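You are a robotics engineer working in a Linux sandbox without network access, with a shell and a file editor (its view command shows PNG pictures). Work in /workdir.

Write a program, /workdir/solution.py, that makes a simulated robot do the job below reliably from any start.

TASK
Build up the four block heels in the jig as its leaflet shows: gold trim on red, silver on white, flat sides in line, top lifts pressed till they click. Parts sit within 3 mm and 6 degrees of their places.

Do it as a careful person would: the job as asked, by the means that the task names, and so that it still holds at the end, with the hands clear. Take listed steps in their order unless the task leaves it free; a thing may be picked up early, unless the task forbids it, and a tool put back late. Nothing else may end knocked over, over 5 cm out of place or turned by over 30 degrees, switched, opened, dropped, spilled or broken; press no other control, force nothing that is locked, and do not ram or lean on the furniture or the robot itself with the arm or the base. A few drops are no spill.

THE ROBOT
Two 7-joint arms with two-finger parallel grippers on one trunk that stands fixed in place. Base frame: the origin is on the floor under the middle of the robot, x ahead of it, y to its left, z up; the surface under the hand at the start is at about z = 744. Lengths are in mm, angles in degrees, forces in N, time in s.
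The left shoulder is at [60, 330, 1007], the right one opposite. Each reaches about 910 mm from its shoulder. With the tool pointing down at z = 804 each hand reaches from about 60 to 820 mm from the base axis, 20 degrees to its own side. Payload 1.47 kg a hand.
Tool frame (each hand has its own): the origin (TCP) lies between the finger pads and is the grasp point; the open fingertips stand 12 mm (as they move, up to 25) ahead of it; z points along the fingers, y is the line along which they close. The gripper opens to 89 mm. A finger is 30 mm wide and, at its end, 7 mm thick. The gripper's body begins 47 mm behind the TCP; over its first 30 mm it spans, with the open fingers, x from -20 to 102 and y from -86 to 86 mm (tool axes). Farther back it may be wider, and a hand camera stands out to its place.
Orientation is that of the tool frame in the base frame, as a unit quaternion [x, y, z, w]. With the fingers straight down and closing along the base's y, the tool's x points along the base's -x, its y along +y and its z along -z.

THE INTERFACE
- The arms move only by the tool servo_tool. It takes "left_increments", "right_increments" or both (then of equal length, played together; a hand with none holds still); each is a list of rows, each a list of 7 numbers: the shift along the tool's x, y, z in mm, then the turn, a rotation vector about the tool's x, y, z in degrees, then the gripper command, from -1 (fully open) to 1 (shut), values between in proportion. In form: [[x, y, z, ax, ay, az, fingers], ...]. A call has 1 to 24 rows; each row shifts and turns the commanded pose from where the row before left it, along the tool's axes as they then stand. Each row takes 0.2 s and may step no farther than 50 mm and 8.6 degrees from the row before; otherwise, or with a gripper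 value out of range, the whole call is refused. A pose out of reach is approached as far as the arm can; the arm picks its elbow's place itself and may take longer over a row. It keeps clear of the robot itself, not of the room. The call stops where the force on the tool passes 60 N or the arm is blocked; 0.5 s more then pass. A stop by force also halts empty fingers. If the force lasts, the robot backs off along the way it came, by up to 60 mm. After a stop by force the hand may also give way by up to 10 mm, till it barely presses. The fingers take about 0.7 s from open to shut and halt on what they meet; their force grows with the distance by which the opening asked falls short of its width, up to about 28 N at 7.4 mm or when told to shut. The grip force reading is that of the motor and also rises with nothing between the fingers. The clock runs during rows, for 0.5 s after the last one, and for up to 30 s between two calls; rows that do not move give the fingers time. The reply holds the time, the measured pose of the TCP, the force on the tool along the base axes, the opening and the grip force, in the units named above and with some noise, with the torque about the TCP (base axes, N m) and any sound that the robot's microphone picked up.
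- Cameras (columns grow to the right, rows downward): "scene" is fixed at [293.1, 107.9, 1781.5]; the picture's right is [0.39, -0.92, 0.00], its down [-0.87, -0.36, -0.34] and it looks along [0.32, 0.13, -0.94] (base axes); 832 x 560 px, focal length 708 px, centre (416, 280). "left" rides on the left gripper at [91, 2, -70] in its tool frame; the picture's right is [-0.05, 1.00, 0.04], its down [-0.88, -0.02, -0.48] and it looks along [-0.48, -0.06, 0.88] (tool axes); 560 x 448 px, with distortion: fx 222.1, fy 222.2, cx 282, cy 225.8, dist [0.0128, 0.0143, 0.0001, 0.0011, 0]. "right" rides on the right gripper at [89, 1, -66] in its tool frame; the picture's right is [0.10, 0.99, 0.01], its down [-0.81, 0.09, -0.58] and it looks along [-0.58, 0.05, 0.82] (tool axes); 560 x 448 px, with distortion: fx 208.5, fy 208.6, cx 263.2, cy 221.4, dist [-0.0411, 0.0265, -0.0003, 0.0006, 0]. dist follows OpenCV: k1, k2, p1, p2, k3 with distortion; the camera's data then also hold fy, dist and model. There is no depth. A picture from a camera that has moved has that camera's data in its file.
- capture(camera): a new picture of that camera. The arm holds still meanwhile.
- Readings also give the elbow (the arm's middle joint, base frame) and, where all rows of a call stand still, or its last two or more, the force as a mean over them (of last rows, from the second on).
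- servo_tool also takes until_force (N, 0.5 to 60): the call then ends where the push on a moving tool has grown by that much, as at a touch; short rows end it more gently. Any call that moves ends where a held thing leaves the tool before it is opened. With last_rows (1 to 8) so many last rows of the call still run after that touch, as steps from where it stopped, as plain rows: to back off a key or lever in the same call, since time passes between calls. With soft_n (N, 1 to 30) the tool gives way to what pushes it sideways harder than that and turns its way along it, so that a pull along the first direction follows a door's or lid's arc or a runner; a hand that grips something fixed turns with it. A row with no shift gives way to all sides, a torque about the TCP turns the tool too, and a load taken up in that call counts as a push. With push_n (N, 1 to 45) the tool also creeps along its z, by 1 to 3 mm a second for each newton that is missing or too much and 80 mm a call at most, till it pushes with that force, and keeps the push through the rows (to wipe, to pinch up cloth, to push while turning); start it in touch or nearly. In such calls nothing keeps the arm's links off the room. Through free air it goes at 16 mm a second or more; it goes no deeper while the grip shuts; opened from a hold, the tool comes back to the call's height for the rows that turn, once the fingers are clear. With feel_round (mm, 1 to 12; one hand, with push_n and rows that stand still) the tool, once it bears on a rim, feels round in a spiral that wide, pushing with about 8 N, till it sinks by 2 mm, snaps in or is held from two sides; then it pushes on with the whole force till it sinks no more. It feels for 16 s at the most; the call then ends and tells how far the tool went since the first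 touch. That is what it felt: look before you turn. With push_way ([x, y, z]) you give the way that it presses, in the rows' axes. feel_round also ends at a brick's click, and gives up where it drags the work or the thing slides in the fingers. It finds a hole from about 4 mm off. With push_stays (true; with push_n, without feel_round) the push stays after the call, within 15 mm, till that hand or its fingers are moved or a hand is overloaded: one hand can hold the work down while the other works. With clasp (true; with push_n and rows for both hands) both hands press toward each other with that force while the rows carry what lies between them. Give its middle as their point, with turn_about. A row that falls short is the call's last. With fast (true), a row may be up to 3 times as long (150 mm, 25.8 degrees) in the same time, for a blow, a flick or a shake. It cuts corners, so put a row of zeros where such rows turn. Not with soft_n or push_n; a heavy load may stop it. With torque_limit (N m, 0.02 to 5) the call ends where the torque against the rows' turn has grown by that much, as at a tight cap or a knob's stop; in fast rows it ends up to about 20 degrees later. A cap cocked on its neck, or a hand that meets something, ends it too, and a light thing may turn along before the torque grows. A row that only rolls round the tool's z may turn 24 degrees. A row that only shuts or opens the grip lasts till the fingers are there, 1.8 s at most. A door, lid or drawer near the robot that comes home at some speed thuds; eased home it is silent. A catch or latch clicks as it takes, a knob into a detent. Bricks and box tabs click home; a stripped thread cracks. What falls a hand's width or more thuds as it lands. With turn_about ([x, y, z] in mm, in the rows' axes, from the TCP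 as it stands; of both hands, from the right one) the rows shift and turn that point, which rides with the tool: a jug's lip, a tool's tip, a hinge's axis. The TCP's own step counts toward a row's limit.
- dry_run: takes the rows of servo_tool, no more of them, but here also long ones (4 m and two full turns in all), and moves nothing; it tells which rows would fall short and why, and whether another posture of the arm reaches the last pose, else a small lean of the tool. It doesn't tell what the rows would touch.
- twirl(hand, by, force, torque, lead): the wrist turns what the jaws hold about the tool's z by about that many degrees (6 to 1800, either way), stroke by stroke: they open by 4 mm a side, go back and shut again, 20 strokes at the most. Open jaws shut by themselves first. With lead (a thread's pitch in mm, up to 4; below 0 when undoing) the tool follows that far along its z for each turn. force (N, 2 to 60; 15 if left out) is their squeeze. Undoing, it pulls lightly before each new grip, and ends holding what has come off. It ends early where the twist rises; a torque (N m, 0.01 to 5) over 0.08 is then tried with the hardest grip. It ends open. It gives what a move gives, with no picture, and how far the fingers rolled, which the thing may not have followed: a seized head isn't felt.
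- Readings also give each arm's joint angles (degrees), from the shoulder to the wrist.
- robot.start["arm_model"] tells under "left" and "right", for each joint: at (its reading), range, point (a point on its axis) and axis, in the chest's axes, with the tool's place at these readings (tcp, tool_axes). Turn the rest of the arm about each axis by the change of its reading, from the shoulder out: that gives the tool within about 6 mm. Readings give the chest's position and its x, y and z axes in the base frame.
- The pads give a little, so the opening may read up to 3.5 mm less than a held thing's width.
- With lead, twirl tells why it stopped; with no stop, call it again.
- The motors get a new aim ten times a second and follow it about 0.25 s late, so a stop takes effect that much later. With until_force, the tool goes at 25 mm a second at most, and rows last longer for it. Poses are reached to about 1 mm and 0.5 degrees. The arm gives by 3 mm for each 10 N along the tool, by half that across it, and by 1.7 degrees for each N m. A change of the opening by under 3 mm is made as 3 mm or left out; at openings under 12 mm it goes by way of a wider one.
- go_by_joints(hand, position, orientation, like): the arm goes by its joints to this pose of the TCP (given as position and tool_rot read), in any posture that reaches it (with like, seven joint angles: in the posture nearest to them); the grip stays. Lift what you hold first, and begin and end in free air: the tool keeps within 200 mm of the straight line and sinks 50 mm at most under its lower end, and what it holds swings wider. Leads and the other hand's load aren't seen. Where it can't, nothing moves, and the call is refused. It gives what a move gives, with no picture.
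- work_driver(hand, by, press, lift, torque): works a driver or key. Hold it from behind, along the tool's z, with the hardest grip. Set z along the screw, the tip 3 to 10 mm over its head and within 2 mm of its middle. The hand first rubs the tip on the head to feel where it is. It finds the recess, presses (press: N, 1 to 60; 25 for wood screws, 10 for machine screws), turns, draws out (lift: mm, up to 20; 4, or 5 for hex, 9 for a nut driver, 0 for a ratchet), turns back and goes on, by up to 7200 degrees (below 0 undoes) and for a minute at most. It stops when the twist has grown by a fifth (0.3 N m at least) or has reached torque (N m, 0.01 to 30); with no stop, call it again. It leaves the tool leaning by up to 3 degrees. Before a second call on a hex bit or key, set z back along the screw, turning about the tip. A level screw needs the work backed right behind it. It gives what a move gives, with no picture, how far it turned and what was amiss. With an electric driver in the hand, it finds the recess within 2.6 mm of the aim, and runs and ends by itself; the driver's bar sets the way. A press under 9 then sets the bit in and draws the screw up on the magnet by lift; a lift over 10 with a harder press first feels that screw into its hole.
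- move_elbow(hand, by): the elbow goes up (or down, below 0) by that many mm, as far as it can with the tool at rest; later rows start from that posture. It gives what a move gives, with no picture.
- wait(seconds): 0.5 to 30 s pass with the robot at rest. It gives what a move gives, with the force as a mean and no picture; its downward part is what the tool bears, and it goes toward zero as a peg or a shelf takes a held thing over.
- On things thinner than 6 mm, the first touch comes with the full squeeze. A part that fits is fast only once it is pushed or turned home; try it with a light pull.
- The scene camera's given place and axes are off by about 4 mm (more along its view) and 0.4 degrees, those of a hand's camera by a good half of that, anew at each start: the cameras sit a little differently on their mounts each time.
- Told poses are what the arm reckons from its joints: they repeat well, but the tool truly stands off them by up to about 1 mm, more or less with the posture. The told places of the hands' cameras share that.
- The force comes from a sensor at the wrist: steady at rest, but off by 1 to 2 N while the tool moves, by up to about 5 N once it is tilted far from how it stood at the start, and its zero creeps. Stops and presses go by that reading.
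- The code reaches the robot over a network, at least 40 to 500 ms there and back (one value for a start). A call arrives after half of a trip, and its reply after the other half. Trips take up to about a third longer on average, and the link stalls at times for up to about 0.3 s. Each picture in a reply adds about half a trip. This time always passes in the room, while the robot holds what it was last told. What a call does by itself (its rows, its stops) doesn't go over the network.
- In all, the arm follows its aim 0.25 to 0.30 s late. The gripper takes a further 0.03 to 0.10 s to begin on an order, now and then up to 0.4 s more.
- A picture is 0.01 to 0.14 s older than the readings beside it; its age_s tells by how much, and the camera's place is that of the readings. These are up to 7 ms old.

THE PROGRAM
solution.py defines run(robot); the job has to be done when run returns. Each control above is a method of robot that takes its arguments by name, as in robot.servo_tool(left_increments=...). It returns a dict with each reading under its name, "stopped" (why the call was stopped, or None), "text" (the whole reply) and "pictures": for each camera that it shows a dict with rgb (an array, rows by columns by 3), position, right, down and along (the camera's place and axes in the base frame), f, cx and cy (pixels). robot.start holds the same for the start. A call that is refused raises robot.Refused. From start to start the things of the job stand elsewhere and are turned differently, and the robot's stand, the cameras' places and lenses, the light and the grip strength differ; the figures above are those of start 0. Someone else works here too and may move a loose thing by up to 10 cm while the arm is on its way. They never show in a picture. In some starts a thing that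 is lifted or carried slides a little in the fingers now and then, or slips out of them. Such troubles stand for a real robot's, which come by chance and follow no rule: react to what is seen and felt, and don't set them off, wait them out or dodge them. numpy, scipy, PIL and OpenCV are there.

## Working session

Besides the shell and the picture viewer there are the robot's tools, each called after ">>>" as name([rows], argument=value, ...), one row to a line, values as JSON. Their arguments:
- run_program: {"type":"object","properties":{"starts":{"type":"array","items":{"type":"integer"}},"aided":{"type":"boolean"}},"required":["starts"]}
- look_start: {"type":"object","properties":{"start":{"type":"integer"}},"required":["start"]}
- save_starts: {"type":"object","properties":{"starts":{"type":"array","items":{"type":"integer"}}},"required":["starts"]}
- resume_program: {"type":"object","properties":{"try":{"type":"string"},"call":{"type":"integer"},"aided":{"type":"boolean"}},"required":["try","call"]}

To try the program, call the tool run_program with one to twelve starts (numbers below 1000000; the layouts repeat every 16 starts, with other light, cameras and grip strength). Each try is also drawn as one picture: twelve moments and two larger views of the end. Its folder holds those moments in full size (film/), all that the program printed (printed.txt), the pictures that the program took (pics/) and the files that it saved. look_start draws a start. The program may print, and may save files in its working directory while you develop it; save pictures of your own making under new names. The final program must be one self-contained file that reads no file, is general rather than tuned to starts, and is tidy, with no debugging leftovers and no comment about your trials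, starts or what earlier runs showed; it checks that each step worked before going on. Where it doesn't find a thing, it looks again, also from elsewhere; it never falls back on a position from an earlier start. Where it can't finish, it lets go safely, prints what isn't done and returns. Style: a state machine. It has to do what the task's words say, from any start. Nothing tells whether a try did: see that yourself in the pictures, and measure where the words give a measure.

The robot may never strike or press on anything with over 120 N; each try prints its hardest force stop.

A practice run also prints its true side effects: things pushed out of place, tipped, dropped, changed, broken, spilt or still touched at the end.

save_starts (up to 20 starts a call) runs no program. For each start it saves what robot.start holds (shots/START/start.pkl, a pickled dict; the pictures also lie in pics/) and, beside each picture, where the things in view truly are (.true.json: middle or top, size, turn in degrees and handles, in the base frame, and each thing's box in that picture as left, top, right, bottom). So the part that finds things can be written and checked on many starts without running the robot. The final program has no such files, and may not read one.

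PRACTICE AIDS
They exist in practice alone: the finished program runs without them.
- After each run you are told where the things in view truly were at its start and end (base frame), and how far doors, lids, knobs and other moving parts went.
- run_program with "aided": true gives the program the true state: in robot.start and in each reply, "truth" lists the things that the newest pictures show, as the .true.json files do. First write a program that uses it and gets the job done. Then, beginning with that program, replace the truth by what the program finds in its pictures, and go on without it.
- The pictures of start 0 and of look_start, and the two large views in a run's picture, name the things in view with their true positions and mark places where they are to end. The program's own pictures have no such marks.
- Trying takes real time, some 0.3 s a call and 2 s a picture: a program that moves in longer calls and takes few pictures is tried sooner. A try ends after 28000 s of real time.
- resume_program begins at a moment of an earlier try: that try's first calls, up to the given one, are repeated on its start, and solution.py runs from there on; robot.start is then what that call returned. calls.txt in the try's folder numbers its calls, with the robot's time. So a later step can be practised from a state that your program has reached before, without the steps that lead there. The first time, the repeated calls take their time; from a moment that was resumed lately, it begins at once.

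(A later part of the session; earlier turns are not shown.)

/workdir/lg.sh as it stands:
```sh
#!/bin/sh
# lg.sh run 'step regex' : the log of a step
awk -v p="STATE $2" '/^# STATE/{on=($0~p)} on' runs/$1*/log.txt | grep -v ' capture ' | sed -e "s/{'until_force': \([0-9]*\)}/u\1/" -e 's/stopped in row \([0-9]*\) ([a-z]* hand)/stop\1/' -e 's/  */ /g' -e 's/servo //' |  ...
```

```bash
cd /workdir && cat src/50_grasp.py src/60_move.py
```

```text
# ---------------------------------------------------------- choosing grasps

CARRYING, TIPPING, SEATING = range(3)
LEANS = (0, 8, -8, 16, -16, 25, -25, LIFT_TILT, -LIFT_TILT)
CORNER_HOLDS = ((0, 0), (0, 11), (0, -11), (15, -6.5), (-15, 6.5), (30, -2), (-30, 2),
                *itertools.product((45, 55, 62), (-1, 3, 7)))
GRIP_POINTS = {"heel": [(-2, 0, 24)], "keeper": [(0, y, 12) for y in (0, 105, -105)],
               "tube": [(0, 0, TUBE_LENGTH - 6)], "trim": [(0, 0, 4)], "lift": [(0, 0, 4)]}
RELAY_COST, DEAD_END_COST = 6, 40


@dataclasses.dataclass
class Grasp:
    """The tool's pose in a part's frame, the part's width there, and what the hold is good for."""

    tool: np.ndarray
    width: float
    opening: float
    cost: float
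    good_for: int = SEATING
    on_floor: bool = False


@dataclasses.dataclass
class Plan:
    """An arm takes a part so and brings it to a goal, which is its seat if the plan is final."""

    arm: Arm
    grasp: Grasp
    goal: np.ndarray
    final: bool
    cost: float


def pinch(point, yaw, lean, width, inset=7.0):
    """The tool's pose with the edge of its fingertips through a point.

    When the tool leans, the point lies inset from the fingertips' lower corner.
    """
    aside = np.sign(lean) * (FINGER_HALF_WIDTH - inset)
    return upright(point, yaw) @ turn(-Y * lean) @ shift(aside, 0, tip_reach(width)) @ TOOL_DOWN


def usual_grasps(kind, scale):
    """The ways of holding a part from its upper side."""
    if kind == "tube":
        width, top = 2 * TUBE_RADIUS * scale, TUBE_LENGTH * scale
        return [Grasp(pinch(Z * (top - 13 + abs(lean) / 9), yaw, lean, width, 13), width, 21,
                      abs(lean) / 20) for yaw in range(0, 360, 20) for lean in LEANS[:8]]
    if kind == "keeper":
        width = KEEPER_WIDTH * scale
        return [Grasp(shift(0, gap * NEST_PITCH * scale, 5 + abs(roll) / 6) @ turn(Y * roll)
                      @ pinch((0, 0, 0), yaw, 0, width), width, width + spare,
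                      1.5 * abs(gap) + abs(roll) / 4 + 4 / spare, CARRYING if roll else SEATING)
                for yaw, gap, roll, spare in itertools.product(
                    (90, -90), (0, 1, -1), (0, 6, -6, 12, -12, 18, -18), (12, 6))]
    width = 2 * scale * {"heel": 19.0, "trim": TRIM_RADIUS, "lift": 16.2}[kind]
    grasps = []
    for yaw, lean, spare in itertools.product((0, 90, 180, 270), LEANS, (14, 7)):
        height = {"heel": 26 * scale, "trim": 1.8 + abs(lean) / 8.5, "lift": 1.8}[kind]
        if kind != "trim" or height < 5:
            grasps.append(Grasp(pinch(Z * height, yaw, lean, width), width, width + spare,
                                abs(lean) / (10 if kind == "trim" else 25) + 4 / spare))
        if kind == "lift":
            grasps.append(Grasp(pinch(Z * 4.5, yaw, lean, width, 3), width, width + spare,
                                abs(lean) / 25 + 4 / spare + 2))
    return grasps


def bite(points):
    """How wide a part is between the pads, and how likely it is to slip from them.

    The points lie all over its edges, in the tool's axes and from its fingertips.
    """
    depths = np.minimum(FINGER_HALF_WIDTH - np.abs(points[:, 0]), -points[:, 2])
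    held, near = points[depths > 1.5], points[depths > -4]
    if len(held) < 4 or np.ptp(near[:, 1]) > np.ptp(held[:, 1]) + 2.5:
        return 0.0, math.inf
    width = np.ptp(held[:, 1])
    one, other = (held[np.abs(held[:, 1] - end) < 0.5, ::2]
                  for end in (held[:, 1].min(), held[:, 1].max()))
    slant = np.linalg.norm(one[:, None] - other, axis=2).min() / max(width, 1)
    return width, np.ptp(near[:, 1]) - width + 8 * slant if slant < 0.55 else math.inf


def makeshift_grasps(part, scale):
    """The ways of taking a part as it lies, mostly between the fingertips' corners."""
    axes = part.pose[:3, :3]
    outline = np.vstack([part.corners, carry(part.pose, part.shape.edges[:, 0])])
    heading = bearing(axes[:, 2]) if 15 < tilt_of(part.pose) < 165 else yaw_of(part.pose)
    grasps = []
    for point, yaw, (lean, aside) in itertools.product(GRIP_POINTS[part.kind], range(0, 360, 10),
                                                       CORNER_HOLDS):
        frame = upright(carry(part.pose, scale * np.array(point)), heading + yaw)
        local = carry(inverse(frame), outline)
        low, high = local.min(0), local.max(0)
        tips = aside, (low[1] + high[1]) / 2, max(low[2] + 1.2, -14 if part.kind == "lift" else -8)
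        width, risk = bite(carry(inverse(pinch(tips, 0, lean, 0, 0)), local) - Z * tip_reach(0))
        closing = np.abs(frame[:3, 1] @ axes)[:2]
        square = (norm(closing) if tilt_of(part.pose) > 60 else closing.max()) > 0.98
        good_for = CARRYING if not square else SEATING if part.kind == "tube" and lean > 50 else TIPPING
        grasps += [Grasp(inverse(part.pose) @ frame @ pinch(tips, 0, lean, width, 0), width,
                         width + spare, 3 + risk + abs(lean) / 25 + (abs(aside) > 10) + 4 / spare,
                         good_for, on_floor=tips[2] < low[2] + 2)
                   for spare in (14, 7) if math.isfinite(risk) and high[1] - low[1] < width + 7 < 77]
    return grasps


def strain(arm, tool, gaps, relief, least=1):
    """How awkward a pose of the tool is; infinite where it is out of reach or has no room."""
    if not (arm.reaches(tool, 5) and arm.reaches(shift(z=60) @ tool, 8)):
        return math.inf
    room = min(relief.room(arm.bulk(tool, gap)) for gap in gaps)
    if room < least:
        return math.inf
    joints, stretch = arm.posture(tool)
    return (4 / max(room, 0.5) + (180 - tilt_of(tool)) / 40 + (joints[6] / 170) ** 2
            + (joints[4] / 80) ** 2 + (joints[5] < 14) + 12 / stretch + 1.5 * max(14 - stretch, 0))


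class Planner:
    """Finds the next move of one part: into its seat, or to where it is easier to take.

    A toppled part is tipped up by a quarter turn at a time; only a tube needs no tipping.
    """

    def __init__(self, bench, arms, part, seat):
        self.bench, self.arms, self.part, self.seat = bench, arms, part, seat
        self.relief = bench.relief(without=part)
        self.toppled = tilt_of(part.pose) > 60 and part.kind != "tube"

    def lying_cost(self, arm, grasp, pose, least=1):
        return grasp.cost + strain(arm, pose @ grasp.tool, (grasp.opening, grasp.width),
                                   self.relief, least)

    def seating(self, arm, grasp):
        """The cost and the pose of the easiest way round in which the part can be seated."""
        step = {"tube": 30, "keeper": 180}.get(self.part.kind, 360)
        above = shift(z={"keeper": 45, "tube": 15, "lift": 8}.get(self.part.kind, 1))
        seats = [self.seat @ turn(Z * yaw) for yaw in range(0, 360, step)]
        costs = [1.5 * strain(arm, above @ seat @ grasp.tool, [grasp.width + 8], self.relief)
                 if grasp.good_for == SEATING else math.inf for seat in seats]
        return min(costs), seats[np.argmin(costs)]

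    def tipping(self, arm, grasp):
        """The cost and the pose of the easiest place at which the part can be set down tipped."""
        least, best = math.inf, None
        for cost, pose in self.tipped_stopovers if grasp.good_for >= TIPPING else ():
            if cost + 1 > least or arm.bulk(pose @ grasp.tool, grasp.width)[:, 2].min() < self.bench.level:
                break
            cost += strain(arm, pose @ grasp.tool, [grasp.opening], self.relief, 3)
            if cost < least:
                least, best = cost, pose
        return least, best

    def tipped_stopovers(self):
        """Where the part could rest on its next face toward upright."""
        kind, pose, tilt = self.part.kind, self.part.pose, tilt_of(self.part.pose)
        side, up = (HEEL_SIDE_TILT, 0) if kind == "heel" else (87, LIFT_TILT)
        if tilt > 170:
            return self.stopovers(turn(-Y * side))[:600]
        hinge = unit(np.cross(pose[:3, 2], Z))
        return self.stopovers(turn(hinge * (tilt - (side if tilt > 112 else up))) @ pose)[:600]

    def stopovers(self, attitude):
        """The costs and the poses in which the part could lie so on the mat, the handiest first."""
        if self.part.kind == "lift" and tilt_of(attitude) < 15:
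            attitude = turn(-Y * LIFT_TILT)
        rest = self.part.shape.grounded(attitude)
        spots = level_grid(BENCH_LOW, BENCH_HIGH, 15, self.bench.level).reshape(-1, 3)
        spots = spots[grown(self.bench.top, -60)[cells_of(spots)] > 0]
        detours = (np.linalg.norm(spots - self.part.place, axis=1) / 250
                   + np.linalg.norm(spots - place_of(self.seat), axis=1) / 170)
        outline = carry(rest, self.part.shape.edges[::3, 0]) * [1, 1, 0] + 3 * Z
        found = []
        for yaw in range(0, 360, 10 if self.part.kind == "keeper" else 30):
            rooms = self.relief.room(spots[:, None] + carry(turn(Z * yaw), outline))
            found += [(detour + 30 / room, spot, yaw)
                      for spot, detour, room in zip(spots, detours, rooms) if room >= 12]
        found.sort(key=lambda item: item[0])
        return [(cost, upright(spot, yaw) @ rest) for cost, spot, yaw in found[:400] + found[400::7]]

    def resting_place(self, arm, grasp):
        """Where the arm can lay the part down as it holds it."""
        poses = (pose for _, pose in self.stopovers(self.part.pose)
                 if math.isfinite(self.lying_cost(arm, grasp, pose, 5)))
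        return next(poses, self.part.pose)

    def best(self):
        """The cheapest plan, if there is any; either end of a lying tube may be its top."""
        part, plan = self.part, self.cheapest()
        if part.kind == "tube" and tilt_of(part.pose) > 60:
            pose = part.pose
            part.pose = pose @ shift(z=TUBE_LENGTH * self.bench.scale) @ turn(X * 180)
            plan, part.pose = min((plan, pose), (self.cheapest(), part.pose),
                                  key=lambda way: way[0].cost)
        return plan if math.isfinite(plan.cost) else None

    def cheapest(self):
        part, scale = self.part, self.bench.scale
        holds = list(itertools.product(
            self.arms, usual_grasps(part.kind, scale) + makeshift_grasps(part, scale)))
        picks = np.array([self.lying_cost(*hold, part.pose) for hold in holds])
        ending = self.tipping if self.toppled else self.seating
        endings, goals = zip(*(ending(*hold) for hold in holds))
        k = np.argmin(picks + endings)
        plan = Plan(*holds[k], goals[k], not self.toppled, picks[k] + endings[k])

        stopovers = self.stopovers(part.pose)[:1500]
        seconds = sorted((ending + grasp.cost, k)
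                         for k, (ending, (arm, grasp)) in enumerate(zip(endings, holds))
                         for _, pose in stopovers[:1] if math.isfinite(ending)
                         and arm.bulk(pose @ grasp.tool, grasp.width)[:, 2].min() > self.bench.level)
        for cost, pose in stopovers:
            if cost + RELAY_COST + picks.min() + min(*endings, DEAD_END_COST) >= plan.cost:
                break
            onward = min([DEAD_END_COST] + [self.lying_cost(*holds[k], pose, 3) + endings[k]
                                            for _, k in seconds[:8]])
            for k in np.argsort(picks)[:4]:
                total = cost + picks[k] + self.lying_cost(*holds[k], pose) + onward
                if total < plan.cost:
                    plan = Plan(*holds[k], pose, False, total)
        note("cost", round(plan.cost, 1))
        return plan

    def shove(self):
        """An arm and the poses of its shut fingers that swing an end of the keeper off the jig."""
        pose, half = self.part.pose, KEEPER_LENGTH / 2 * self.bench.scale
        side = np.sign((self.part.place - self.bench.jig.place) @ pose[:3, 0])
        least, best = math.inf, None
        for arm, end, yaw, push in itertools.product(self.arms, (1, -1), (0, 180), (32, 24, 16)):
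            stops = [pose @ pinch((side * out, end * (half + off), 3), yaw, 0, 0)
                     for out, off in ((9, 13), (9, 4), (9 + push, 4 - push))]
            swung = (pose @ shift(y=-end * (half + push + 3))
                     @ turn(-Z * side * end * math.degrees(push / half / 2)) @ shift(0, end * half, 3))
            cost = sum(strain(arm, stop, [0], self.relief) for stop in stops) + 100 / push
            if cost < least and self.relief.room(carry(swung, self.part.shape.edges[:, 0])) >= 0:
                least, best = cost, (arm, stops)
        return best


# ------------------------------------------------- moving about and looking

class Hands:
    """Both arms: one works over the bench while the other waits at its side."""

    def __init__(self, robot, bench):
        readings = dict(robot.start)
        self.arms = [Arm(robot, side, readings) for side in ("left", "right")]
        self.bench = bench

    @property
    def clicks(self):
        return sum(arm.clicks for arm in self.arms)

    def way_is_clear(self, arm, stops, relief, load):
        def room(pose):
            points = np.vstack([arm.bulk(pose, arm.gap), carry(pose, load)])
            return relief.room(points - 12 * Z)

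        needed = min(18, room(stops[0]) - 4, room(stops[-1]) - 4)
        postures = [arm.joints] + [arm.posture(stop)[0] for stop in stops[1:]]
        return all(room(arm.chain(joints)[2]) >= max(needed, 0)
                   for start, end in zip(postures, postures[1:])
                   for joints in np.linspace(start, end, 3 + int(np.abs(end - start).max() / 2))[1:-1])

    def raised(self, arm, pose, height, load):
        """The pose with all of the hand over a height, drawn in as far as the reach asks."""
        lowest = np.vstack([arm.bulk(pose, arm.gap), carry(pose, load)])[:, 2].min()
        pose = shift(z=max(0, self.bench.level + height - lowest)) @ pose
        for _ in range(20):
            if arm.posture(pose)[1] < 8:
                pose = shift(*10 * unit((arm.shoulder - place_of(pose))[:2])) @ pose
        return pose

    def travel(self, arm, pose, held=None):
        """Bring a hand to a pose by the lowest clear way."""
        relief = self.bench.relief(without=held)
        load = carry(arm.hold, held.shape.edges[::2, 0]) if held else np.zeros((1, 3))
        for height in (0, 70, 100, 140, 200, TALLEST + 25):
            stops = [arm.pose] + [self.raised(arm, end, height, load) for end in (arm.pose, pose)]
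            stops = [stop for stop, then in zip(stops[1:], stops[2:] + [pose])
                     if min(norm(place_of(stop - other)) for other in (then, stops[0])) > 5]
            if self.way_is_clear(arm, [arm.pose, *stops, pose], relief, load):
                break
        for stop in stops + [pose]:
            arm.swing(stop, arm.posture(stop)[0])

    def park(self, arm):
        side = np.sign(arm.shoulder[1])
        pose = upright(arm.shoulder + (90, 350 * side, 75), 75 * side) @ TOOL_DOWN
        if norm(place_of(arm.pose - pose)) > 30:
            self.travel(arm, pose)

    def go(self, arm, pose, held=None):
        for other in self.arms:
            if other is not arm:
                self.park(other)
        self.travel(arm, pose, held)

    def nearest(self, point):
        """The arm that gets at a point best; the one that is out already has a lead."""
        return min(self.arms, key=lambda arm: norm(point - arm.shoulder)
                   + 0.15 * norm(point - place_of(arm.pose)))

    def look(self, arm, point, distance, spin=0, lean=0, held=None):
        """A picture of a point, from as near the wished side as the arm can get."""
        relief = self.bench.relief(without=held)
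        changes = itertools.product((0, 40, 80, 130, 190), range(-lean, 45 - lean, 5), (0, 25, -25, 50, -50))
        for farther, leaner, turned in sorted(changes, key=lambda c: np.abs(c) @ (1, 3, 2)):
            pose = (upright(point, arm.azimuth(point)) @ turn(-Y * (lean + leaner))
                    @ turn(Z * (spin + turned)) @ shift(z=distance + farther) @ TOOL_DOWN)
            if arm.reaches(pose) and relief.room(arm.bulk(pose, arm.gap) - 25 * Z) >= 26:
                self.go(arm, pose, held)
                return arm.picture()
        raise Trouble(f"the {arm.side} hand cannot look at {np.round(point)}")

    def survey(self, aside):
        """Pictures of the whole bench, from over everything that stands on it."""
        views, height = [], ROUGH_LEVEL + TALLEST + 40
        for arm in self.arms:
            if self.bench.jig is None and arm.pose[2, 3] < height:
                arm.nudge(Z * (height - arm.pose[2, 3]))
        for arm, columns in zip(self.arms, ((160, 400, 640), (-320, -80))):
            for k, y in enumerate(columns):
                for x in (450, 740)[::(-1) ** k]:
                    eye = np.array([x, y]) - aside
                    pose = turn(Z * arm.azimuth(eye)) @ turn(-Y * 24) @ TOOL_DOWN
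                    point = *(eye - place_of(pose @ arm.camera)[:2]), height
                    self.go(arm, moved_to(pose, point))
                    views.append(arm.picture())
        return views
```

```bash
cd /workdir && ./lg.sh 027_start50 'heel 1' 220 | head -90
```

```text
# STATE heel 1 survey call 0
1 0.8 r [ 0.05 0. -23. ] p [441.0, -139.5, 1033.9] F [-0.1, -0.1, -0.3] gap 88.8 0.1 
2 3.3 go_by r p [470.5, -324.4, 1047.4] F [0.1, 0.0, 0.2] gap 88.8 0.2 
3 5.6 go_by r p [418.0, -495.1, 1062.1] F [0.1, -0.2, 0.0] gap 88.8 0.0 
4 7.2 go_by r p [301.0, -620.1, 1074.1] F [0.2, 0.2, -0.2] gap 88.8 0.1 
5 8.7 go_by r p [150.1, -680.2, 1082.1] F [0.1, 0.2, 0.3] gap 88.8 0.1 
6 12.4 go_by l p [400.6, 178.3, 1033.7] F [0.6, 0.0, -0.3] gap 88.8 0.0 
8 14.6 go_by l p [688.9, 169.7, 1033.7] F [0.2, -0.2, -0.4] gap 88.8 0.1 
10 16.2 go_by l p [687.5, 392.7, 1033.6] F [0.2, 0.1, -0.4] gap 88.8 0.1 
12 18.5 go_by l p [398.9, 388.2, 1034.3] F [0.5, -0.3, -0.1] gap 88.8 0.1 
14 20.1 go_by l p [410.9, 605.9, 1033.6] F [0.1, -0.3, -1.1] gap 88.8 0.0 
16 23.1 go_by l p [692.9, 616.0, 1033.5] F [0.3, -0.4, -0.5] gap 88.8 0.0 
18 25.9 go_by l p [150.1, 679.5, 1082.1] F [0.3, -0.1, -0.3] gap 88.8 0.0 
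19 28.3 go_by r p [336.7, -541.9, 1060.1] F [-0.1, -0.1, 0.4] gap 88.8 0.1 
20 29.8 go_by r p [395.1, -327.0, 1034.2] F [0.3, -0.2, 0.1] gap 88.8 0.0 
22 32.1 go_by r p [685.4, -326.4, 1033.7] F [0.3, 0.3, 0.8] gap 88.8 0.0 
24 34.3 go_by r p [691.1, -104.7, 1034.0] F [0.2, 0.3, 0.4] gap 88.8 0.2 
26 36.5 go_by r p [406.9, -115.2, 1034.0] F [0.4, 0.2, 0.1] gap 88.8 0.1 
# STATE heel 1 measure_jig call 27
28 44.6 go_by r p [637.2, 50.3, 867.4] F [-0.3, 0.1, -0.1] gap 88.8 0.2 
30 47.8 go_by r p [585.0, 15.0, 850.2] F [0.0, 0.2, -0.2] gap 88.8 0.1 
32 50.3 go_by r p [636.7, 49.7, 866.6] F [0.0, -0.4, 0.0] gap 88.8 0.1 
34 53.5 go_by r p [637.2, 49.2, 866.9] F [-0.2, 0.3, -0.5] gap 88.8 0.2 
36 56.5 go_by r p [577.3, -527.8, 1031.5] F [-0.2, -0.3, 0.1] gap 88.8 0.2 
37 59.2 go_by r p [151.0, -680.1, 1081.7] F [-0.1, -0.2, 0.2] gap 88.8 0.1 
38 61.9 go_by l p [470.9, 580.0, 997.6] F [0.2, -0.3, -0.4] gap 88.8 0.0 
39 64.5 go_by l p [615.3, 203.9, 866.9] F [0.3, -0.4, -0.3] gap 88.8 0.0 
41 68.4 go_by l p [555.1, 216.7, 849.9] F [1.1, -0.6, -0.4] gap 88.8 0.1 
43 70.7 go_by l p [615.3, 201.9, 867.1] F [0.3, -0.5, 0.0] gap 88.8 0.0 
45 73.8 go_by l p [615.8, 201.9, 1016.0] F [0.5, -0.4, -0.1] gap 88.8 0.0 
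46 75.1 go_by l p [615.9, 201.4, 867.0] F [0.5, -1.1, -0.2] gap 88.8 0.0 
# jig [626.49 125.53 744.72] 7.81 level 731.62 scale 1.101 [ 0.62 0.34 -3.79 -0.2 -0.09 -0.08] [-0.89 1.36 -2. -0.09 0.03 0.51] []
# STATE heel 1 touch_jig call 47
48 78.2 go_by l p [627.7, 87.0, 814.1] F [0.0, -0.5, 0.0] gap 88.8 0.0 
49 80.0 l [0. 0. 0.] p [628.2, 87.1, 814.6] F [0.3, -0.4, -0.1] gap 0.0 20.1 
50 84.0 l [ 0. 0. 54.] u4 p [627.6, 86.7, 770.0] F [0.2, -0.4, 0.3] gap 0.0 20.4 stop17: touch
51 85.2 l [ 0. 0. -45.] p [627.8, 86.5, 814.8] F [0.2, -0.6, 0.0] gap 0.0 20.4 
# plate 0.2826374438941457
# STATE heel 1 find_parts call 51
# hue labels [0.69 0.94 0.01 0.01]
# jig [626.46 125.52 745. ] 7.82 level 731.9 scale 1.101 [ 0.62 0.49 -4.07 -0.19 -0.09 -0.08] [-0.88 1.48 -2.29 -0.08 0.03 0.51] ['red', 'red', 'white', 'white']
# found 20
# STATE heel 1 choose call 51
# cost 0.7
# PLAN heel 1 left [492.8 415.42 731.69] t0>0 g2 lean 0 0 yaw 0 final
# STATE heel 1 approach call 51
52 116.9 go_by l p [492.2, 416.7, 844.3] F [0.5, -0.3, -0.3] gap 0.0 20.2 
53 118.3 l [0. 0. 0.] p [492.3, 415.4, 844.1] F [0.5, -0.5, -0.2] gap 56.0 0.1 
# seen heel share 0.87 moved [-0.17 0.09 -0. ] turned [-0. 0. -0.8] true-est [-0.5 -0.5 -0.9] yaw 0.1 tilt 0/0.0
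55 121.1 l [-0.16 -0.11 32. ] u5 p [493.4, 415.3, 812.0] F [0.6, -0.6, -0.1] gap 56.0 0.1 
# seen heel share 0.74 moved [-0.15 -0.15 -0.01] turned [0. 0. 0.5] true-est [-0.3 -0.3 -0.9] yaw -0.4 tilt 0/0.0
57 122.9 l [-0.52 0.01 14.01] u5 p [492.3, 415.4, 798.2] F [0.4, -0.5, -0.1] gap 56.0 0.0 
58 124.1 l [0.09 0.04 9. ] u5 p [492.3, 415.3, 788.4] F [0.2, -0.3, 0.0] gap 56.0 0.1 
59 125.2 l [ 0.1 -0.01 5. ] u5 p [492.6, 415.3, 783.6] F [0.1, -0.7, -0.2] gap 56.0 0.0 
# STATE heel 1 grip call 59
60 126.4 l [0. 0. 0.] p [492.3, 415.6, 783.5] F [0.3, -0.5, -0.2] gap 41.2 24.2 
# held heel share 0.71 moved [-0.21 0.22 0. ] turned [-0.1 -1.4 -1.6] true-est [-0.6 -0.3 -1.3] yaw -2.2 tilt 0/1.5
62 128.9 l [ -0. -0.06 -60. ] p [492.8, 415.4, 843.9] F [0.2, -0.4, -1.1] gap 41.2 24.7 
# STATE heel 1 carry_over call 62
63 130.2 go_by l p [552.4, 325.9, 869.4] F [0.2, -0.3, -1.2] gap 41.2 25.2 
64 131.6 l [36.88 70.81 -5.09] p [597.2, 259.4, 870.0] F [0.3, -0.3, -0.3] gap 88.8 0.1 
65 133.2 l [0. 0. 0.] p [596.9, 259.1, 870.1] F [0.3, -0.4, -0.3] gap 0.0 15.7 
66 134.1 l [ -9.22 -17.7 1.27] p [585.5, 275.7, 870.5] F [0.4, -0.8, 0.0] gap 0.0 16.2 
# ! dropped 0.7
# TROUBLE heel 1 carry_over let fall
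# STATE heel 1 recover call 66
# STATE heel 1 search call 66
67 137.3 go_by l p [578.8, 274.7, 882.0] F [0.5, -0.4, -0.2] gap 0.0 16.0 
69 140.5 go_by l p [578.6, 274.9, 882.1] F [0.3, -0.2, -0.5] gap 0.0 15.6 
71 143.7 go_by l p [578.1, 274.6, 881.6] F [0.2, -0.5, -0.7] gap 0.0 15.8 
# ! lost at [578. 275. 732.] []
# STATE heel 1 sweep call 72
73 176.7 go_by l p [337.0, 100.4, 1034.4] F [0.6, -0.6, -1.0] gap 0.0 16.3 
75 178.8 go_by l p [621.6, 88.4, 1033.1] F [0.6, -0.3, -0.4] gap 0.0 15.6 
77 180.5 go_by l p [617.8, 309.2, 1033.7] F [0.3, -0.8, -0.2] gap 0.0 16.0 
79 183.0 go_by l p [327.4, 310.0, 1034.2] F [0.5, -0.8, -0.6] gap 0.0 16.4 
81 184.8 go_by l p [338.3, 518.4, 1033.9] F [0.0, -0.6, -0.5] gap 0.0 16.6 
83 187.8 go_by l p [621.1, 530.0, 1034.6] F [0.2, -0.4, -0.2] gap 0.0 16.1 
85 190.8 go_by l p [149.9, 679.4, 1082.1] F [0.2, -0.6, -0.3] gap 0.0 15.9 
86 193.1 go_by r p [327.1, -401.9, 1034.4] F [0.2, -0.2, 0.4] gap 88.8 0.0 
88 196.3 go_by r p [615.4, -407.0, 1034.4] F [-0.3, 0.0, 0.2] gap 88.8 0.0 
90 198.6 go_by r p [618.9, -189.7, 1033.8] F [0.1, -0.2, -0.2] gap 88.8 0.0 
92 201.7 go_by r p [333.6, -198.6, 1034.0] F [0.1, -0.6, 0.0] gap 88.8 0.1 
94 209.3 go_by r p [358.5, -468.7, 1065.2] F [0.2, -0.3, 0.2] gap 88.8 0.0 
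95 211.2 go_by r p [150.2, -680.3, 1082.7] F [0.3, -0.1, 0.6] gap 88.8 0.1 
96 214.4 go_by l p [552.4, 448.0, 896.6] F [0.1, -0.6, -0.2] gap 0.0 15.5 
97 215.3 go_by l p [552.0, 447.4, 881.3] F [0.4, -0.8, 0.0] gap 0.0 15.6 
99 218.6 go_by l p [552.4, 448.1, 881.8] F [0.3, -0.7, -0.2] gap 0.0 16.3 
101 221.8 go_by l p [551.6, 448.5, 882.1] F [0.1, -0.8, -0.3] gap 0.0 15.7 
# ! lost at [552. 448. 732.] [([530.0, 474.0, 752.0], 106.0, 98), ([658.0, 385.0, 755.0], 4.0, 0)]
```

```bash
cd /workdir && ./lg.sh 027_start50 'heel 1' 220 | sed -n '91,200p' | grep -v go_by; ls runs/027_start50 | grep -v cap | grep -v state | head -40
```

```text
# STATE heel 1 choose call 102
# cost 17.5
# PLAN heel 1 left [516.46 493.72 756.72] t98>0 g1 lean 62 37 yaw 96 RELAY [499.5 375.31 731.9 ]
# STATE heel 1 approach call 102
104 255.3 l [0. 0. 0.] p [544.5, 464.6, 829.5] F [-0.2, -1.4, -0.4] gap 59.2 0.1 
# seen heel share 0.99 moved [ 0. -0.58 -0. ] turned [ 0. -0. -0.4] true-est [-0.2 0.5 -1.4] yaw 160.6 tilt 98/97.9
106 258.1 l [-28.44 -0.67 14.67] u5 p [543.4, 463.9, 797.0] F [-0.4, -1.3, -0.4] gap 59.2 0.1 
# seen heel share 1.00 moved [ 0.09 0.34 -0. ] turned [ 0. -0. 0.2] true-est [-0.4 0.1 -1.4] yaw 160.4 tilt 98/97.9
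108 259.9 l [-12.38 0.77 6.53] u5 p [544.8, 464.3, 783.8] F [-0.2, -1.5, -0.2] gap 59.2 0.0 
109 261.5 l [-7.84 -0.07 4.42] u5 p [546.2, 464.1, 777.0] F [-0.1, -1.6, 0.1] gap 59.2 0.1 stop3: touch
# TROUBLE heel 1 approach the fingers met something
# STATE heel 1 recover call 109
110 263.9 l [ 39.42 0.34 -21.7 ] p [545.4, 464.1, 822.6] F [-0.1, -1.6, -0.3] gap 59.2 0.1 
# STATE heel 1 search call 110
# ! lost at [517. 493. 732.] [([530.0, 474.0, 752.0], 106.0, 98)]
# STATE heel 1 choose call 117
# cost 17.5
# PLAN heel 1 left [516.26 493.38 756.74] t98>0 g1 lean 62 37 yaw 96 RELAY [499.5 375.31 731.9 ]
# STATE heel 1 approach call 117
119 310.1 l [0. 0. 0.] p [544.1, 464.4, 829.1] F [-0.1, -1.4, 0.1] gap 59.2 0.1 
# seen heel share 1.00 moved [ 0.07 -0.18 -0. ] turned [ 0. -0. -0.3] true-est [-0.2 0.4 -1.4] yaw 160.4 tilt 98/97.9
121 312.9 l [-28.34 -0.26 14.87] u5 p [543.8, 464.7, 797.5] F [-0.2, -1.3, -0.2] gap 59.2 0.0 
# seen heel share 0.99 moved [ 0.27 0.18 -0. ] turned [ 0. -0. 0.] true-est [-0.4 0.2 -1.4] yaw 160.4 tilt 98/97.9
123 314.6 l [-12.54 0.31 6.24] u5 p [544.4, 464.7, 783.8] F [-0.7, -1.2, -0.1] gap 59.2 0.1 
124 316.2 l [-8.01 -0.07 4.11] u5 p [545.0, 465.2, 776.7] F [-0.8, -1.2, 0.5] gap 59.2 0.0 stop3: touch
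# TROUBLE heel 1 approach the fingers met something
# STATE heel 1 recover call 124
125 318.7 l [ 39.63 0.2 -21.32] p [544.6, 464.7, 822.3] F [-0.2, -1.3, 0.0] gap 59.2 0.0 
# STATE heel 1 search call 125
# ! lost at [517. 493. 732.] [([530.0, 474.0, 752.0], 106.0, 98)]
# STATE heel 1 choose call 132
# cost 17.5
# PLAN heel 1 left [516.3 493.64 756.64] t98>0 g1 lean 62 37 yaw 96 RELAY [499.49 375.32 731.9 ]
# STATE heel 1 approach call 132
134 364.9 l [0. 0. 0.] p [543.9, 464.9, 829.1] F [-0.2, -1.5, -0.1] gap 59.2 0.1 
# seen heel share 1.00 moved [ 0.15 -0.35 0. ] turned [ 0. -0. -0.1] true-est [-0.3 0.3 -1.3] yaw 160.4 tilt 98/97.9
136 367.6 l [-28.42 -0.19 14.72] u5 p [545.0, 464.3, 796.5] F [-0.4, -1.6, 0.2] gap 59.2 0.1 
# seen heel share 0.97 moved [ 0.23 0.25 -0. ] turned [ 0. -0. -0.] true-est [-0.5 0.1 -1.3] yaw 160.5 tilt 98/97.9
138 369.4 l [-12.23 0.06 6.82] u5 p [544.8, 464.5, 782.8] F [-0.3, -1.5, 0.2] gap 59.2 0.1 
139 370.7 l [-7.89 -0.1 4.34] u5 p [545.2, 464.4, 775.6] F [-0.7, -2.1, 3.0] gap 59.2 0.0 
140 371.9 l [-4.26 -0.19 2.63] u5 p [544.7, 464.5, 774.2] F [-0.4, -1.8, 2.7] gap 59.2 0.0 stop2: touch
# TROUBLE heel 1 approach the fingers met something
# STATE heel 1 recover call 140
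141 373.0 l [ 0.82 -0.02 -0.47] p [545.3, 464.2, 774.9] F [-0.8, -1.3, 2.7] gap 59.2 0.1 
142 374.0 l [ 0.87 -0.01 -0.38] p [544.7, 464.6, 775.7] F [-0.3, -1.5, 0.0] gap 59.2 0.0 
143 376.4 l [ 39.76 -0.28 -21.07] p [544.5, 465.1, 820.9] F [-0.2, -1.8, -0.1] gap 59.2 0.1 
# STATE heel 1 search call 143
# ! lost at [517. 494. 732.] [([530.0, 474.0, 752.0], 106.0, 98)]
# STATE heel 1 choose call 150
# STATE heel 1 finish call 150
calls.txt
film
film.png
log.txt
lost0072.jpg
lost0102.jpg
lost0117.jpg
lost0132.jpg
lost0150.jpg
ov0054_heel1-approach_seen_heel.jpg
ov0056_heel1-approach_seen_heel.jpg
ov0061_heel1-grip_held_heel.jpg
ov0105_heel1-approach_seen_heel.jpg
ov0107_heel1-approach_seen_heel.jpg
ov0120_heel1-approach_seen_heel.jpg
ov0122_heel1-approach_seen_heel.jpg
ov0135_heel1-approach_seen_heel.jpg
ov0137_heel1-approach_seen_heel.jpg
pics
printed.txt
solution.py
start.pkl
```

```bash
cd /workdir && python3 ov.py 3 '027_start50/ov01[03]*' && cat src/15_hand.py src/40_arm.py
```

```text
# --------------------------------------------------------- the hand's bulk

FULL_GAP = 88.8
FINGER_HALF_WIDTH = 15.0
FINGER_TINT = np.float32([0.0, 0.06])


def tip_reach(gap):
    """How far the fingertips stand ahead of the TCP at an opening."""
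    return float(np.interp(gap, (0, 17, 33.6, 44.4, 55.7, 66.5, 78, FULL_GAP),
                           (25.0, 25.2, 24.7, 23.7, 22.1, 19.8, 16.6, 12.2)))


def finger_boxes(gap):
    """The (x, y, z) ranges that the fingers fill, in the tool's frame."""
    tip, pad = tip_reach(gap), gap / 2
    one = [((-15.5, 15.5), (pad, pad + 7), (tip - 15, tip)),
           ((-16, 16), (pad, pad + 9.5), (tip - 42, tip - 15))]
    return one + [(x, (-y[1], -y[0]), z) for x, y, z in one]


def body_boxes(gap):
    tip, pad = tip_reach(gap), gap / 2
    one = [((-18, 18), (pad + 1, pad + 22), (tip - 58, tip - 40)),
           ((-18, 18), (pad + 5, min(pad + 50, 87)), (-88, tip - 56))]
    return one + [(x, (-y[1], -y[0]), z) for x, y, z in one] + [
        ((-20, 20), (-52, 52), (-66, -47)), ((-50, 32), (-56, 56), (-120, -64)),
        ((-40, 40), (-66, 66), (-165, -120))]


def box_points(boxes, spacing):
    """Points spread over the surfaces of boxes."""
    clouds = []
    for box in boxes:
        lines = [np.linspace(low, high, 2 + int((high - low) / spacing)) for low, high in box]
        cloud = np.stack(np.meshgrid(*lines), -1).reshape(-1, 3)
        clouds.append(cloud[np.any(np.isclose(cloud[:, :, None], box), (1, 2))])
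    return np.vstack(clouds)


@functools.lru_cache(None)
def hand_points(gap, camera):
    """Points all over the hand, with its camera and the camera's stalk."""
    x, y, z = camera
    outrigger = [((x - 22, x + 24), (y - 22, y + 22), (z - 34, z + 14)),
                 ((30, x + 20), (-16, 16), (-165, z - 20)), ((-46, 46), (-46, 46), (-240, -165))]
    return np.vstack([box_points(finger_boxes(gap), 6), box_points(body_boxes(gap)[:4], 15),
                      box_points(body_boxes(gap)[4:] + outrigger, 25)])


# ------------------------------------------------------------------- arms

TOOL_DOWN = np.diag([1.0, -1.0, -1.0, 1.0])
LEAST_HOLD = 4.0
WIDEST_SWING = 70, 90, 180, 90, 110, 90, 150
WRIST_ROLLS = np.radians(np.arange(-110, 111))
WRIST_SIDES = np.column_stack([np.cos(WRIST_ROLLS), np.sin(WRIST_ROLLS)])
BALL = unit(box_points([((-1, 1),) * 3], 0.7))
FOREARM_BALLS = (0, 75), (110, 58), (220, 62)


class Arm:
    """One arm with its gripper and camera; readings is shared by both arms."""

    def __init__(self, robot, side, readings):
        self.robot, self.side, self.readings = robot, side, readings
        self.model = robot.start["arm_model"][side]
        self.chest = np.array(robot.start["chest position"])
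        points, axes, tool = self.chain(np.zeros(7))
        self.shoulder, self.sense = points[1], np.sign(axes[0][2])
        self.upper_arm, self.forearm = (points[3] - points[1])[::2], (points[5] - points[3])[::2]
        self.wrist_offset, self.hand_length = np.abs(place_of(tool) - points[5])[::2]
        self.mount_error = np.zeros(6)
        self.camera = inverse(self.pose) @ View(robot.start["pictures"][side], np.zeros(6)).pose
        self.aim, self.grip, self.tare = self.pose, -1.0, np.zeros(3)
        self.hold, self.clicks = None, 0

    @property
    def pose(self):
        pose = shift(*self.readings[self.side + "_position"])
        pose[:3, :3] = Rotation.from_quat(self.readings[self.side + "_tool_rot"]).as_matrix()
        return pose

    @property
    def gap(self):
        return self.readings[self.side + "_finger_gap"]

    @property
    def holding(self):
        return self.hold is not None and self.gap > LEAST_HOLD

    @property
    def force(self):
        return self.readings[self.side + "_force"] - self.tare

    @property
    def joints(self):
        return np.array(self.readings[self.side + "_joint angles"])

    def chain(self, joints):
        """The joints' points and axes, and the tool's pose, at these joint angles."""
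        motion, points, axes = shift(*self.chest), [], []
        for angle, at, point, axis in zip(joints, *map(self.model.get, ("at", "point", "axis"))):
            points.append(carry(motion, point))
            axes.append(motion[:3, :3] @ axis)
            pivot = shift(*point)
            motion = motion @ pivot @ turn(unit(axis) * (angle - at)) @ inverse(pivot)
        tool = shift(*self.model["tcp"])
        tool[:3, :3] = np.transpose(self.model["tool_axes"])
        return np.array(points), np.array(axes), motion @ tool

    def posture(self, pose):
        """Elbow-up joint angles for a pose, and how much farther the arm could stretch.

        The wrist lies beside the tool's axis, on the side where its hinge fits the forearm.
        """
        down = pose[:3, 2]
        neck = place_of(pose) - self.hand_length * down - self.shoulder
        ahead = unit(np.cross(down, (-neck[1], neck[0], 0)))
        left = np.cross(ahead, down)
        outward, hinge = WRIST_SIDES @ (ahead, left), WRIST_SIDES @ (left, -ahead)
        x, y, z = (neck - self.wrist_offset * outward).T
        span, swing = np.sqrt(x * x + y * y + z * z), np.arctan2(y, x)
        upper, fore = norm(self.upper_arm), norm(self.forearm)
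        near, far = (np.arccos(np.clip((a * a + span * span - b * b) / (2 * a * span), -1, 1))
                     for a, b in ((upper, fore), (fore, upper)))
        shoulder = np.arccos(z / span) - near - math.atan2(*self.upper_arm)
        pitch = np.arccos(z / span) + far - math.atan2(*self.forearm)
        along = np.column_stack([np.sin(pitch) * np.cos(swing), np.sin(pitch) * np.sin(swing),
                                 np.cos(pitch)])
        misfit = np.abs((along * hinge).sum(1))
        k = np.argmin(misfit + 0.1 * np.abs(WRIST_ROLLS))
        across = np.array([-math.sin(swing[k]), math.cos(swing[k]), 0])
        joints = np.degrees([swing[k], shoulder[k], 0, pitch[k] - shoulder[k],
                             math.atan2(np.cross(across, hinge[k]) @ along[k], across @ hinge[k]),
                             math.atan2(along[k] @ outward[k], along[k] @ down),
                             math.atan2(-outward[k] @ pose[:3, 1], outward[k] @ pose[:3, 0])])
        joints[::2] *= self.sense
        return joints, upper + fore - span[k] if misfit[k] < 0.07 else -1.0

    def reaches(self, pose, spare=14):
        joints, stretch = self.posture(pose)
        return (stretch > spare and joints[3] < 160 and -30 < joints[5] < 150
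                and abs(joints[4]) < (100 if joints[5] > 14 else 45) and abs(joints[6]) < 168)

    def bulk(self, pose, gap):
        """Points all over the hand, the wrist and the forearm with the tool at a pose."""
        points, axes, _ = self.chain(self.posture(pose)[0])
        back = axes[4] * np.sign(axes[4] @ (points[3] - points[5]))
        hand = hand_points(round(gap), tuple(place_of(self.camera)))
        return np.vstack([carry(pose, hand)] + [points[5] + length * back + radius * BALL
                                                for length, radius in FOREARM_BALLS])

    def azimuth(self, point):
        return bearing(point[:2] - self.shoulder[:2])

    def call(self, control, **arguments):
        reply = getattr(self.robot, control)(**arguments)
        self.readings.update(reply)
        self.clicks += bool(re.search("heard:.*(snap|click)", reply["text"]))
        return reply

    def rows(self, rows, **options):
        rows = [[*map(float, row), self.grip] for row in rows]
        return self.call("servo_tool", **{self.side + "_increments": rows}, **options)

    def swing(self, pose, joints, halvings=3):
        """Go to a pose and a posture by the joints; a wide or refused swing is halved."""
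        if np.all(np.abs(joints - self.joints) < WIDEST_SWING) or not halvings:
            try:
                return self.swing_once(pose, joints)
            except self.robot.Refused as refusal:
                if not halvings:
                    raise Trouble(f"the {self.side} arm finds no way") from refusal
        middle = (self.joints + joints) / 2
        self.swing(self.chain(middle)[2], middle, halvings - 1)
        return self.swing(pose, joints, halvings - 1)

    def swing_once(self, pose, joints):
        reply = self.call("go_by_joints", hand=self.side, position=place_of(pose).tolist(),
                          orientation=Rotation.from_matrix(pose[:3, :3]).as_quat().tolist(),
                          like=joints.tolist())
        if reply["stopped"] or norm(place_of(self.pose - pose)) > 8:
            self.aim = self.pose
            raise Trouble(f"the {self.side} arm was stopped on its way: {reply['stopped']}")
        self.aim, self.tare = pose, self.tare + self.force

    def slide(self, pose, stride=30.0, pause=0, **options):
        """Go to a pose along a straight line; returns the last reply."""
        start = self.aim
        way, twist = place_of(pose) - place_of(start), turn_of(inverse(start) @ pose)
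        count = max(1, math.ceil(norm(way) / stride), math.ceil(norm(twist) / 7))
        rows = [[*(way / count) @ (start @ turn(twist * k / count))[:3, :3], *twist / count]
                for k in range(count)] + [[0] * 6] * pause
        self.aim = pose
        for first in range(0, len(rows), 24):
            reply = self.rows(rows[first:first + 24], **options)
            if reply["stopped"]:
                gone = (place_of(self.pose) - place_of(start)) @ unit(way)
                self.aim = moved_to(start, place_of(start) + gone * unit(way))
                if norm(twist) > 0.5 or norm(place_of(self.aim) - place_of(self.pose)) > 3:
                    self.aim = self.pose
                break
        return reply

    def nudge(self, way, **options):
        return self.slide(shift(*way) @ self.aim, **options)

    def close_in(self, pose, heights):
        """Come down to a pose by stages, making up for each miss; False if it meets something."""
        for height in heights:
            if self.slide(shift(z=height) @ pose, 4, until_force=5)["stopped"]:
                return False
            miss, twist = place_of(self.pose - self.aim), turn_of(inverse(self.aim) @ self.pose)
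            self.aim = shift(*miss[:2] / 2) @ self.aim @ turn(twist / 2)
        return True

    def sink_to(self, z, stride=1.5):
        """Go straight down to a height, or till the tool touches."""
        self.nudge(Z * (z - self.aim[2, 3]), stride=stride, until_force=4)

    def press(self, force):
        """Press straight down till it clicks or the force is reached.

        A pressing arm strains outward, so each step draws it in by what the wrist feels.
        """
        inward = unit((self.shoulder - place_of(self.pose)) * (1, 1, 0))
        start, clicks = self.aim, self.clicks
        for _ in range(30):
            reply = self.nudge(-2.5 * Z + 0.6 * inward + 0.12 * self.force * (1, 1, 0), pause=1)
            if (reply["stopped"] or self.clicks > clicks or self.force[2] > force
                    or place_of(start - self.pose)[2] > 8):
                break
        self.slide(start, 4)

    def feel_round(self, width, force):
        """Feel round on a rim for the way down."""
        self.rows([[0] * 6] * 2, push_n=force, feel_round=width,
                  push_way=(-Z @ self.aim[:3, :3]).tolist())
        self.ease()

    def tap_round(self, z):
        """Tap round on a rim, without dragging it, till the tool gets down to a height."""
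        over = shift(z=2.5) @ self.aim
        for offset in np.vstack([circle(1.1, 0, corners=6), circle(2.1, 0, corners=11)]):
            self.nudge(Z * (over[2, 3] - self.aim[2, 3]))
            self.slide(shift(*offset) @ over)
            self.sink_to(z - 1.5)
            if self.pose[2, 3] < z or not self.holding:
                break

    def ease(self):
        """Give way till the tool hardly bears on anything."""
        for _ in range(12):
            self.aim = self.pose
            if norm(self.force) < 1.8:
                break
            self.nudge(self.force * (0.15, 0.15, 0.35), stride=4, pause=1)

    def open_to(self, gap):
        self.grip = float(np.clip(1 - 2 * gap / FULL_GAP, -1, 1))
        return self.rows([[0] * 6] * 2)

    def picture(self):
        view = View(self.robot.capture(camera=self.side)["pictures"][self.side], self.mount_error)
        view.mask_hand(view.told @ inverse(self.camera), self.gap)
        return view
```

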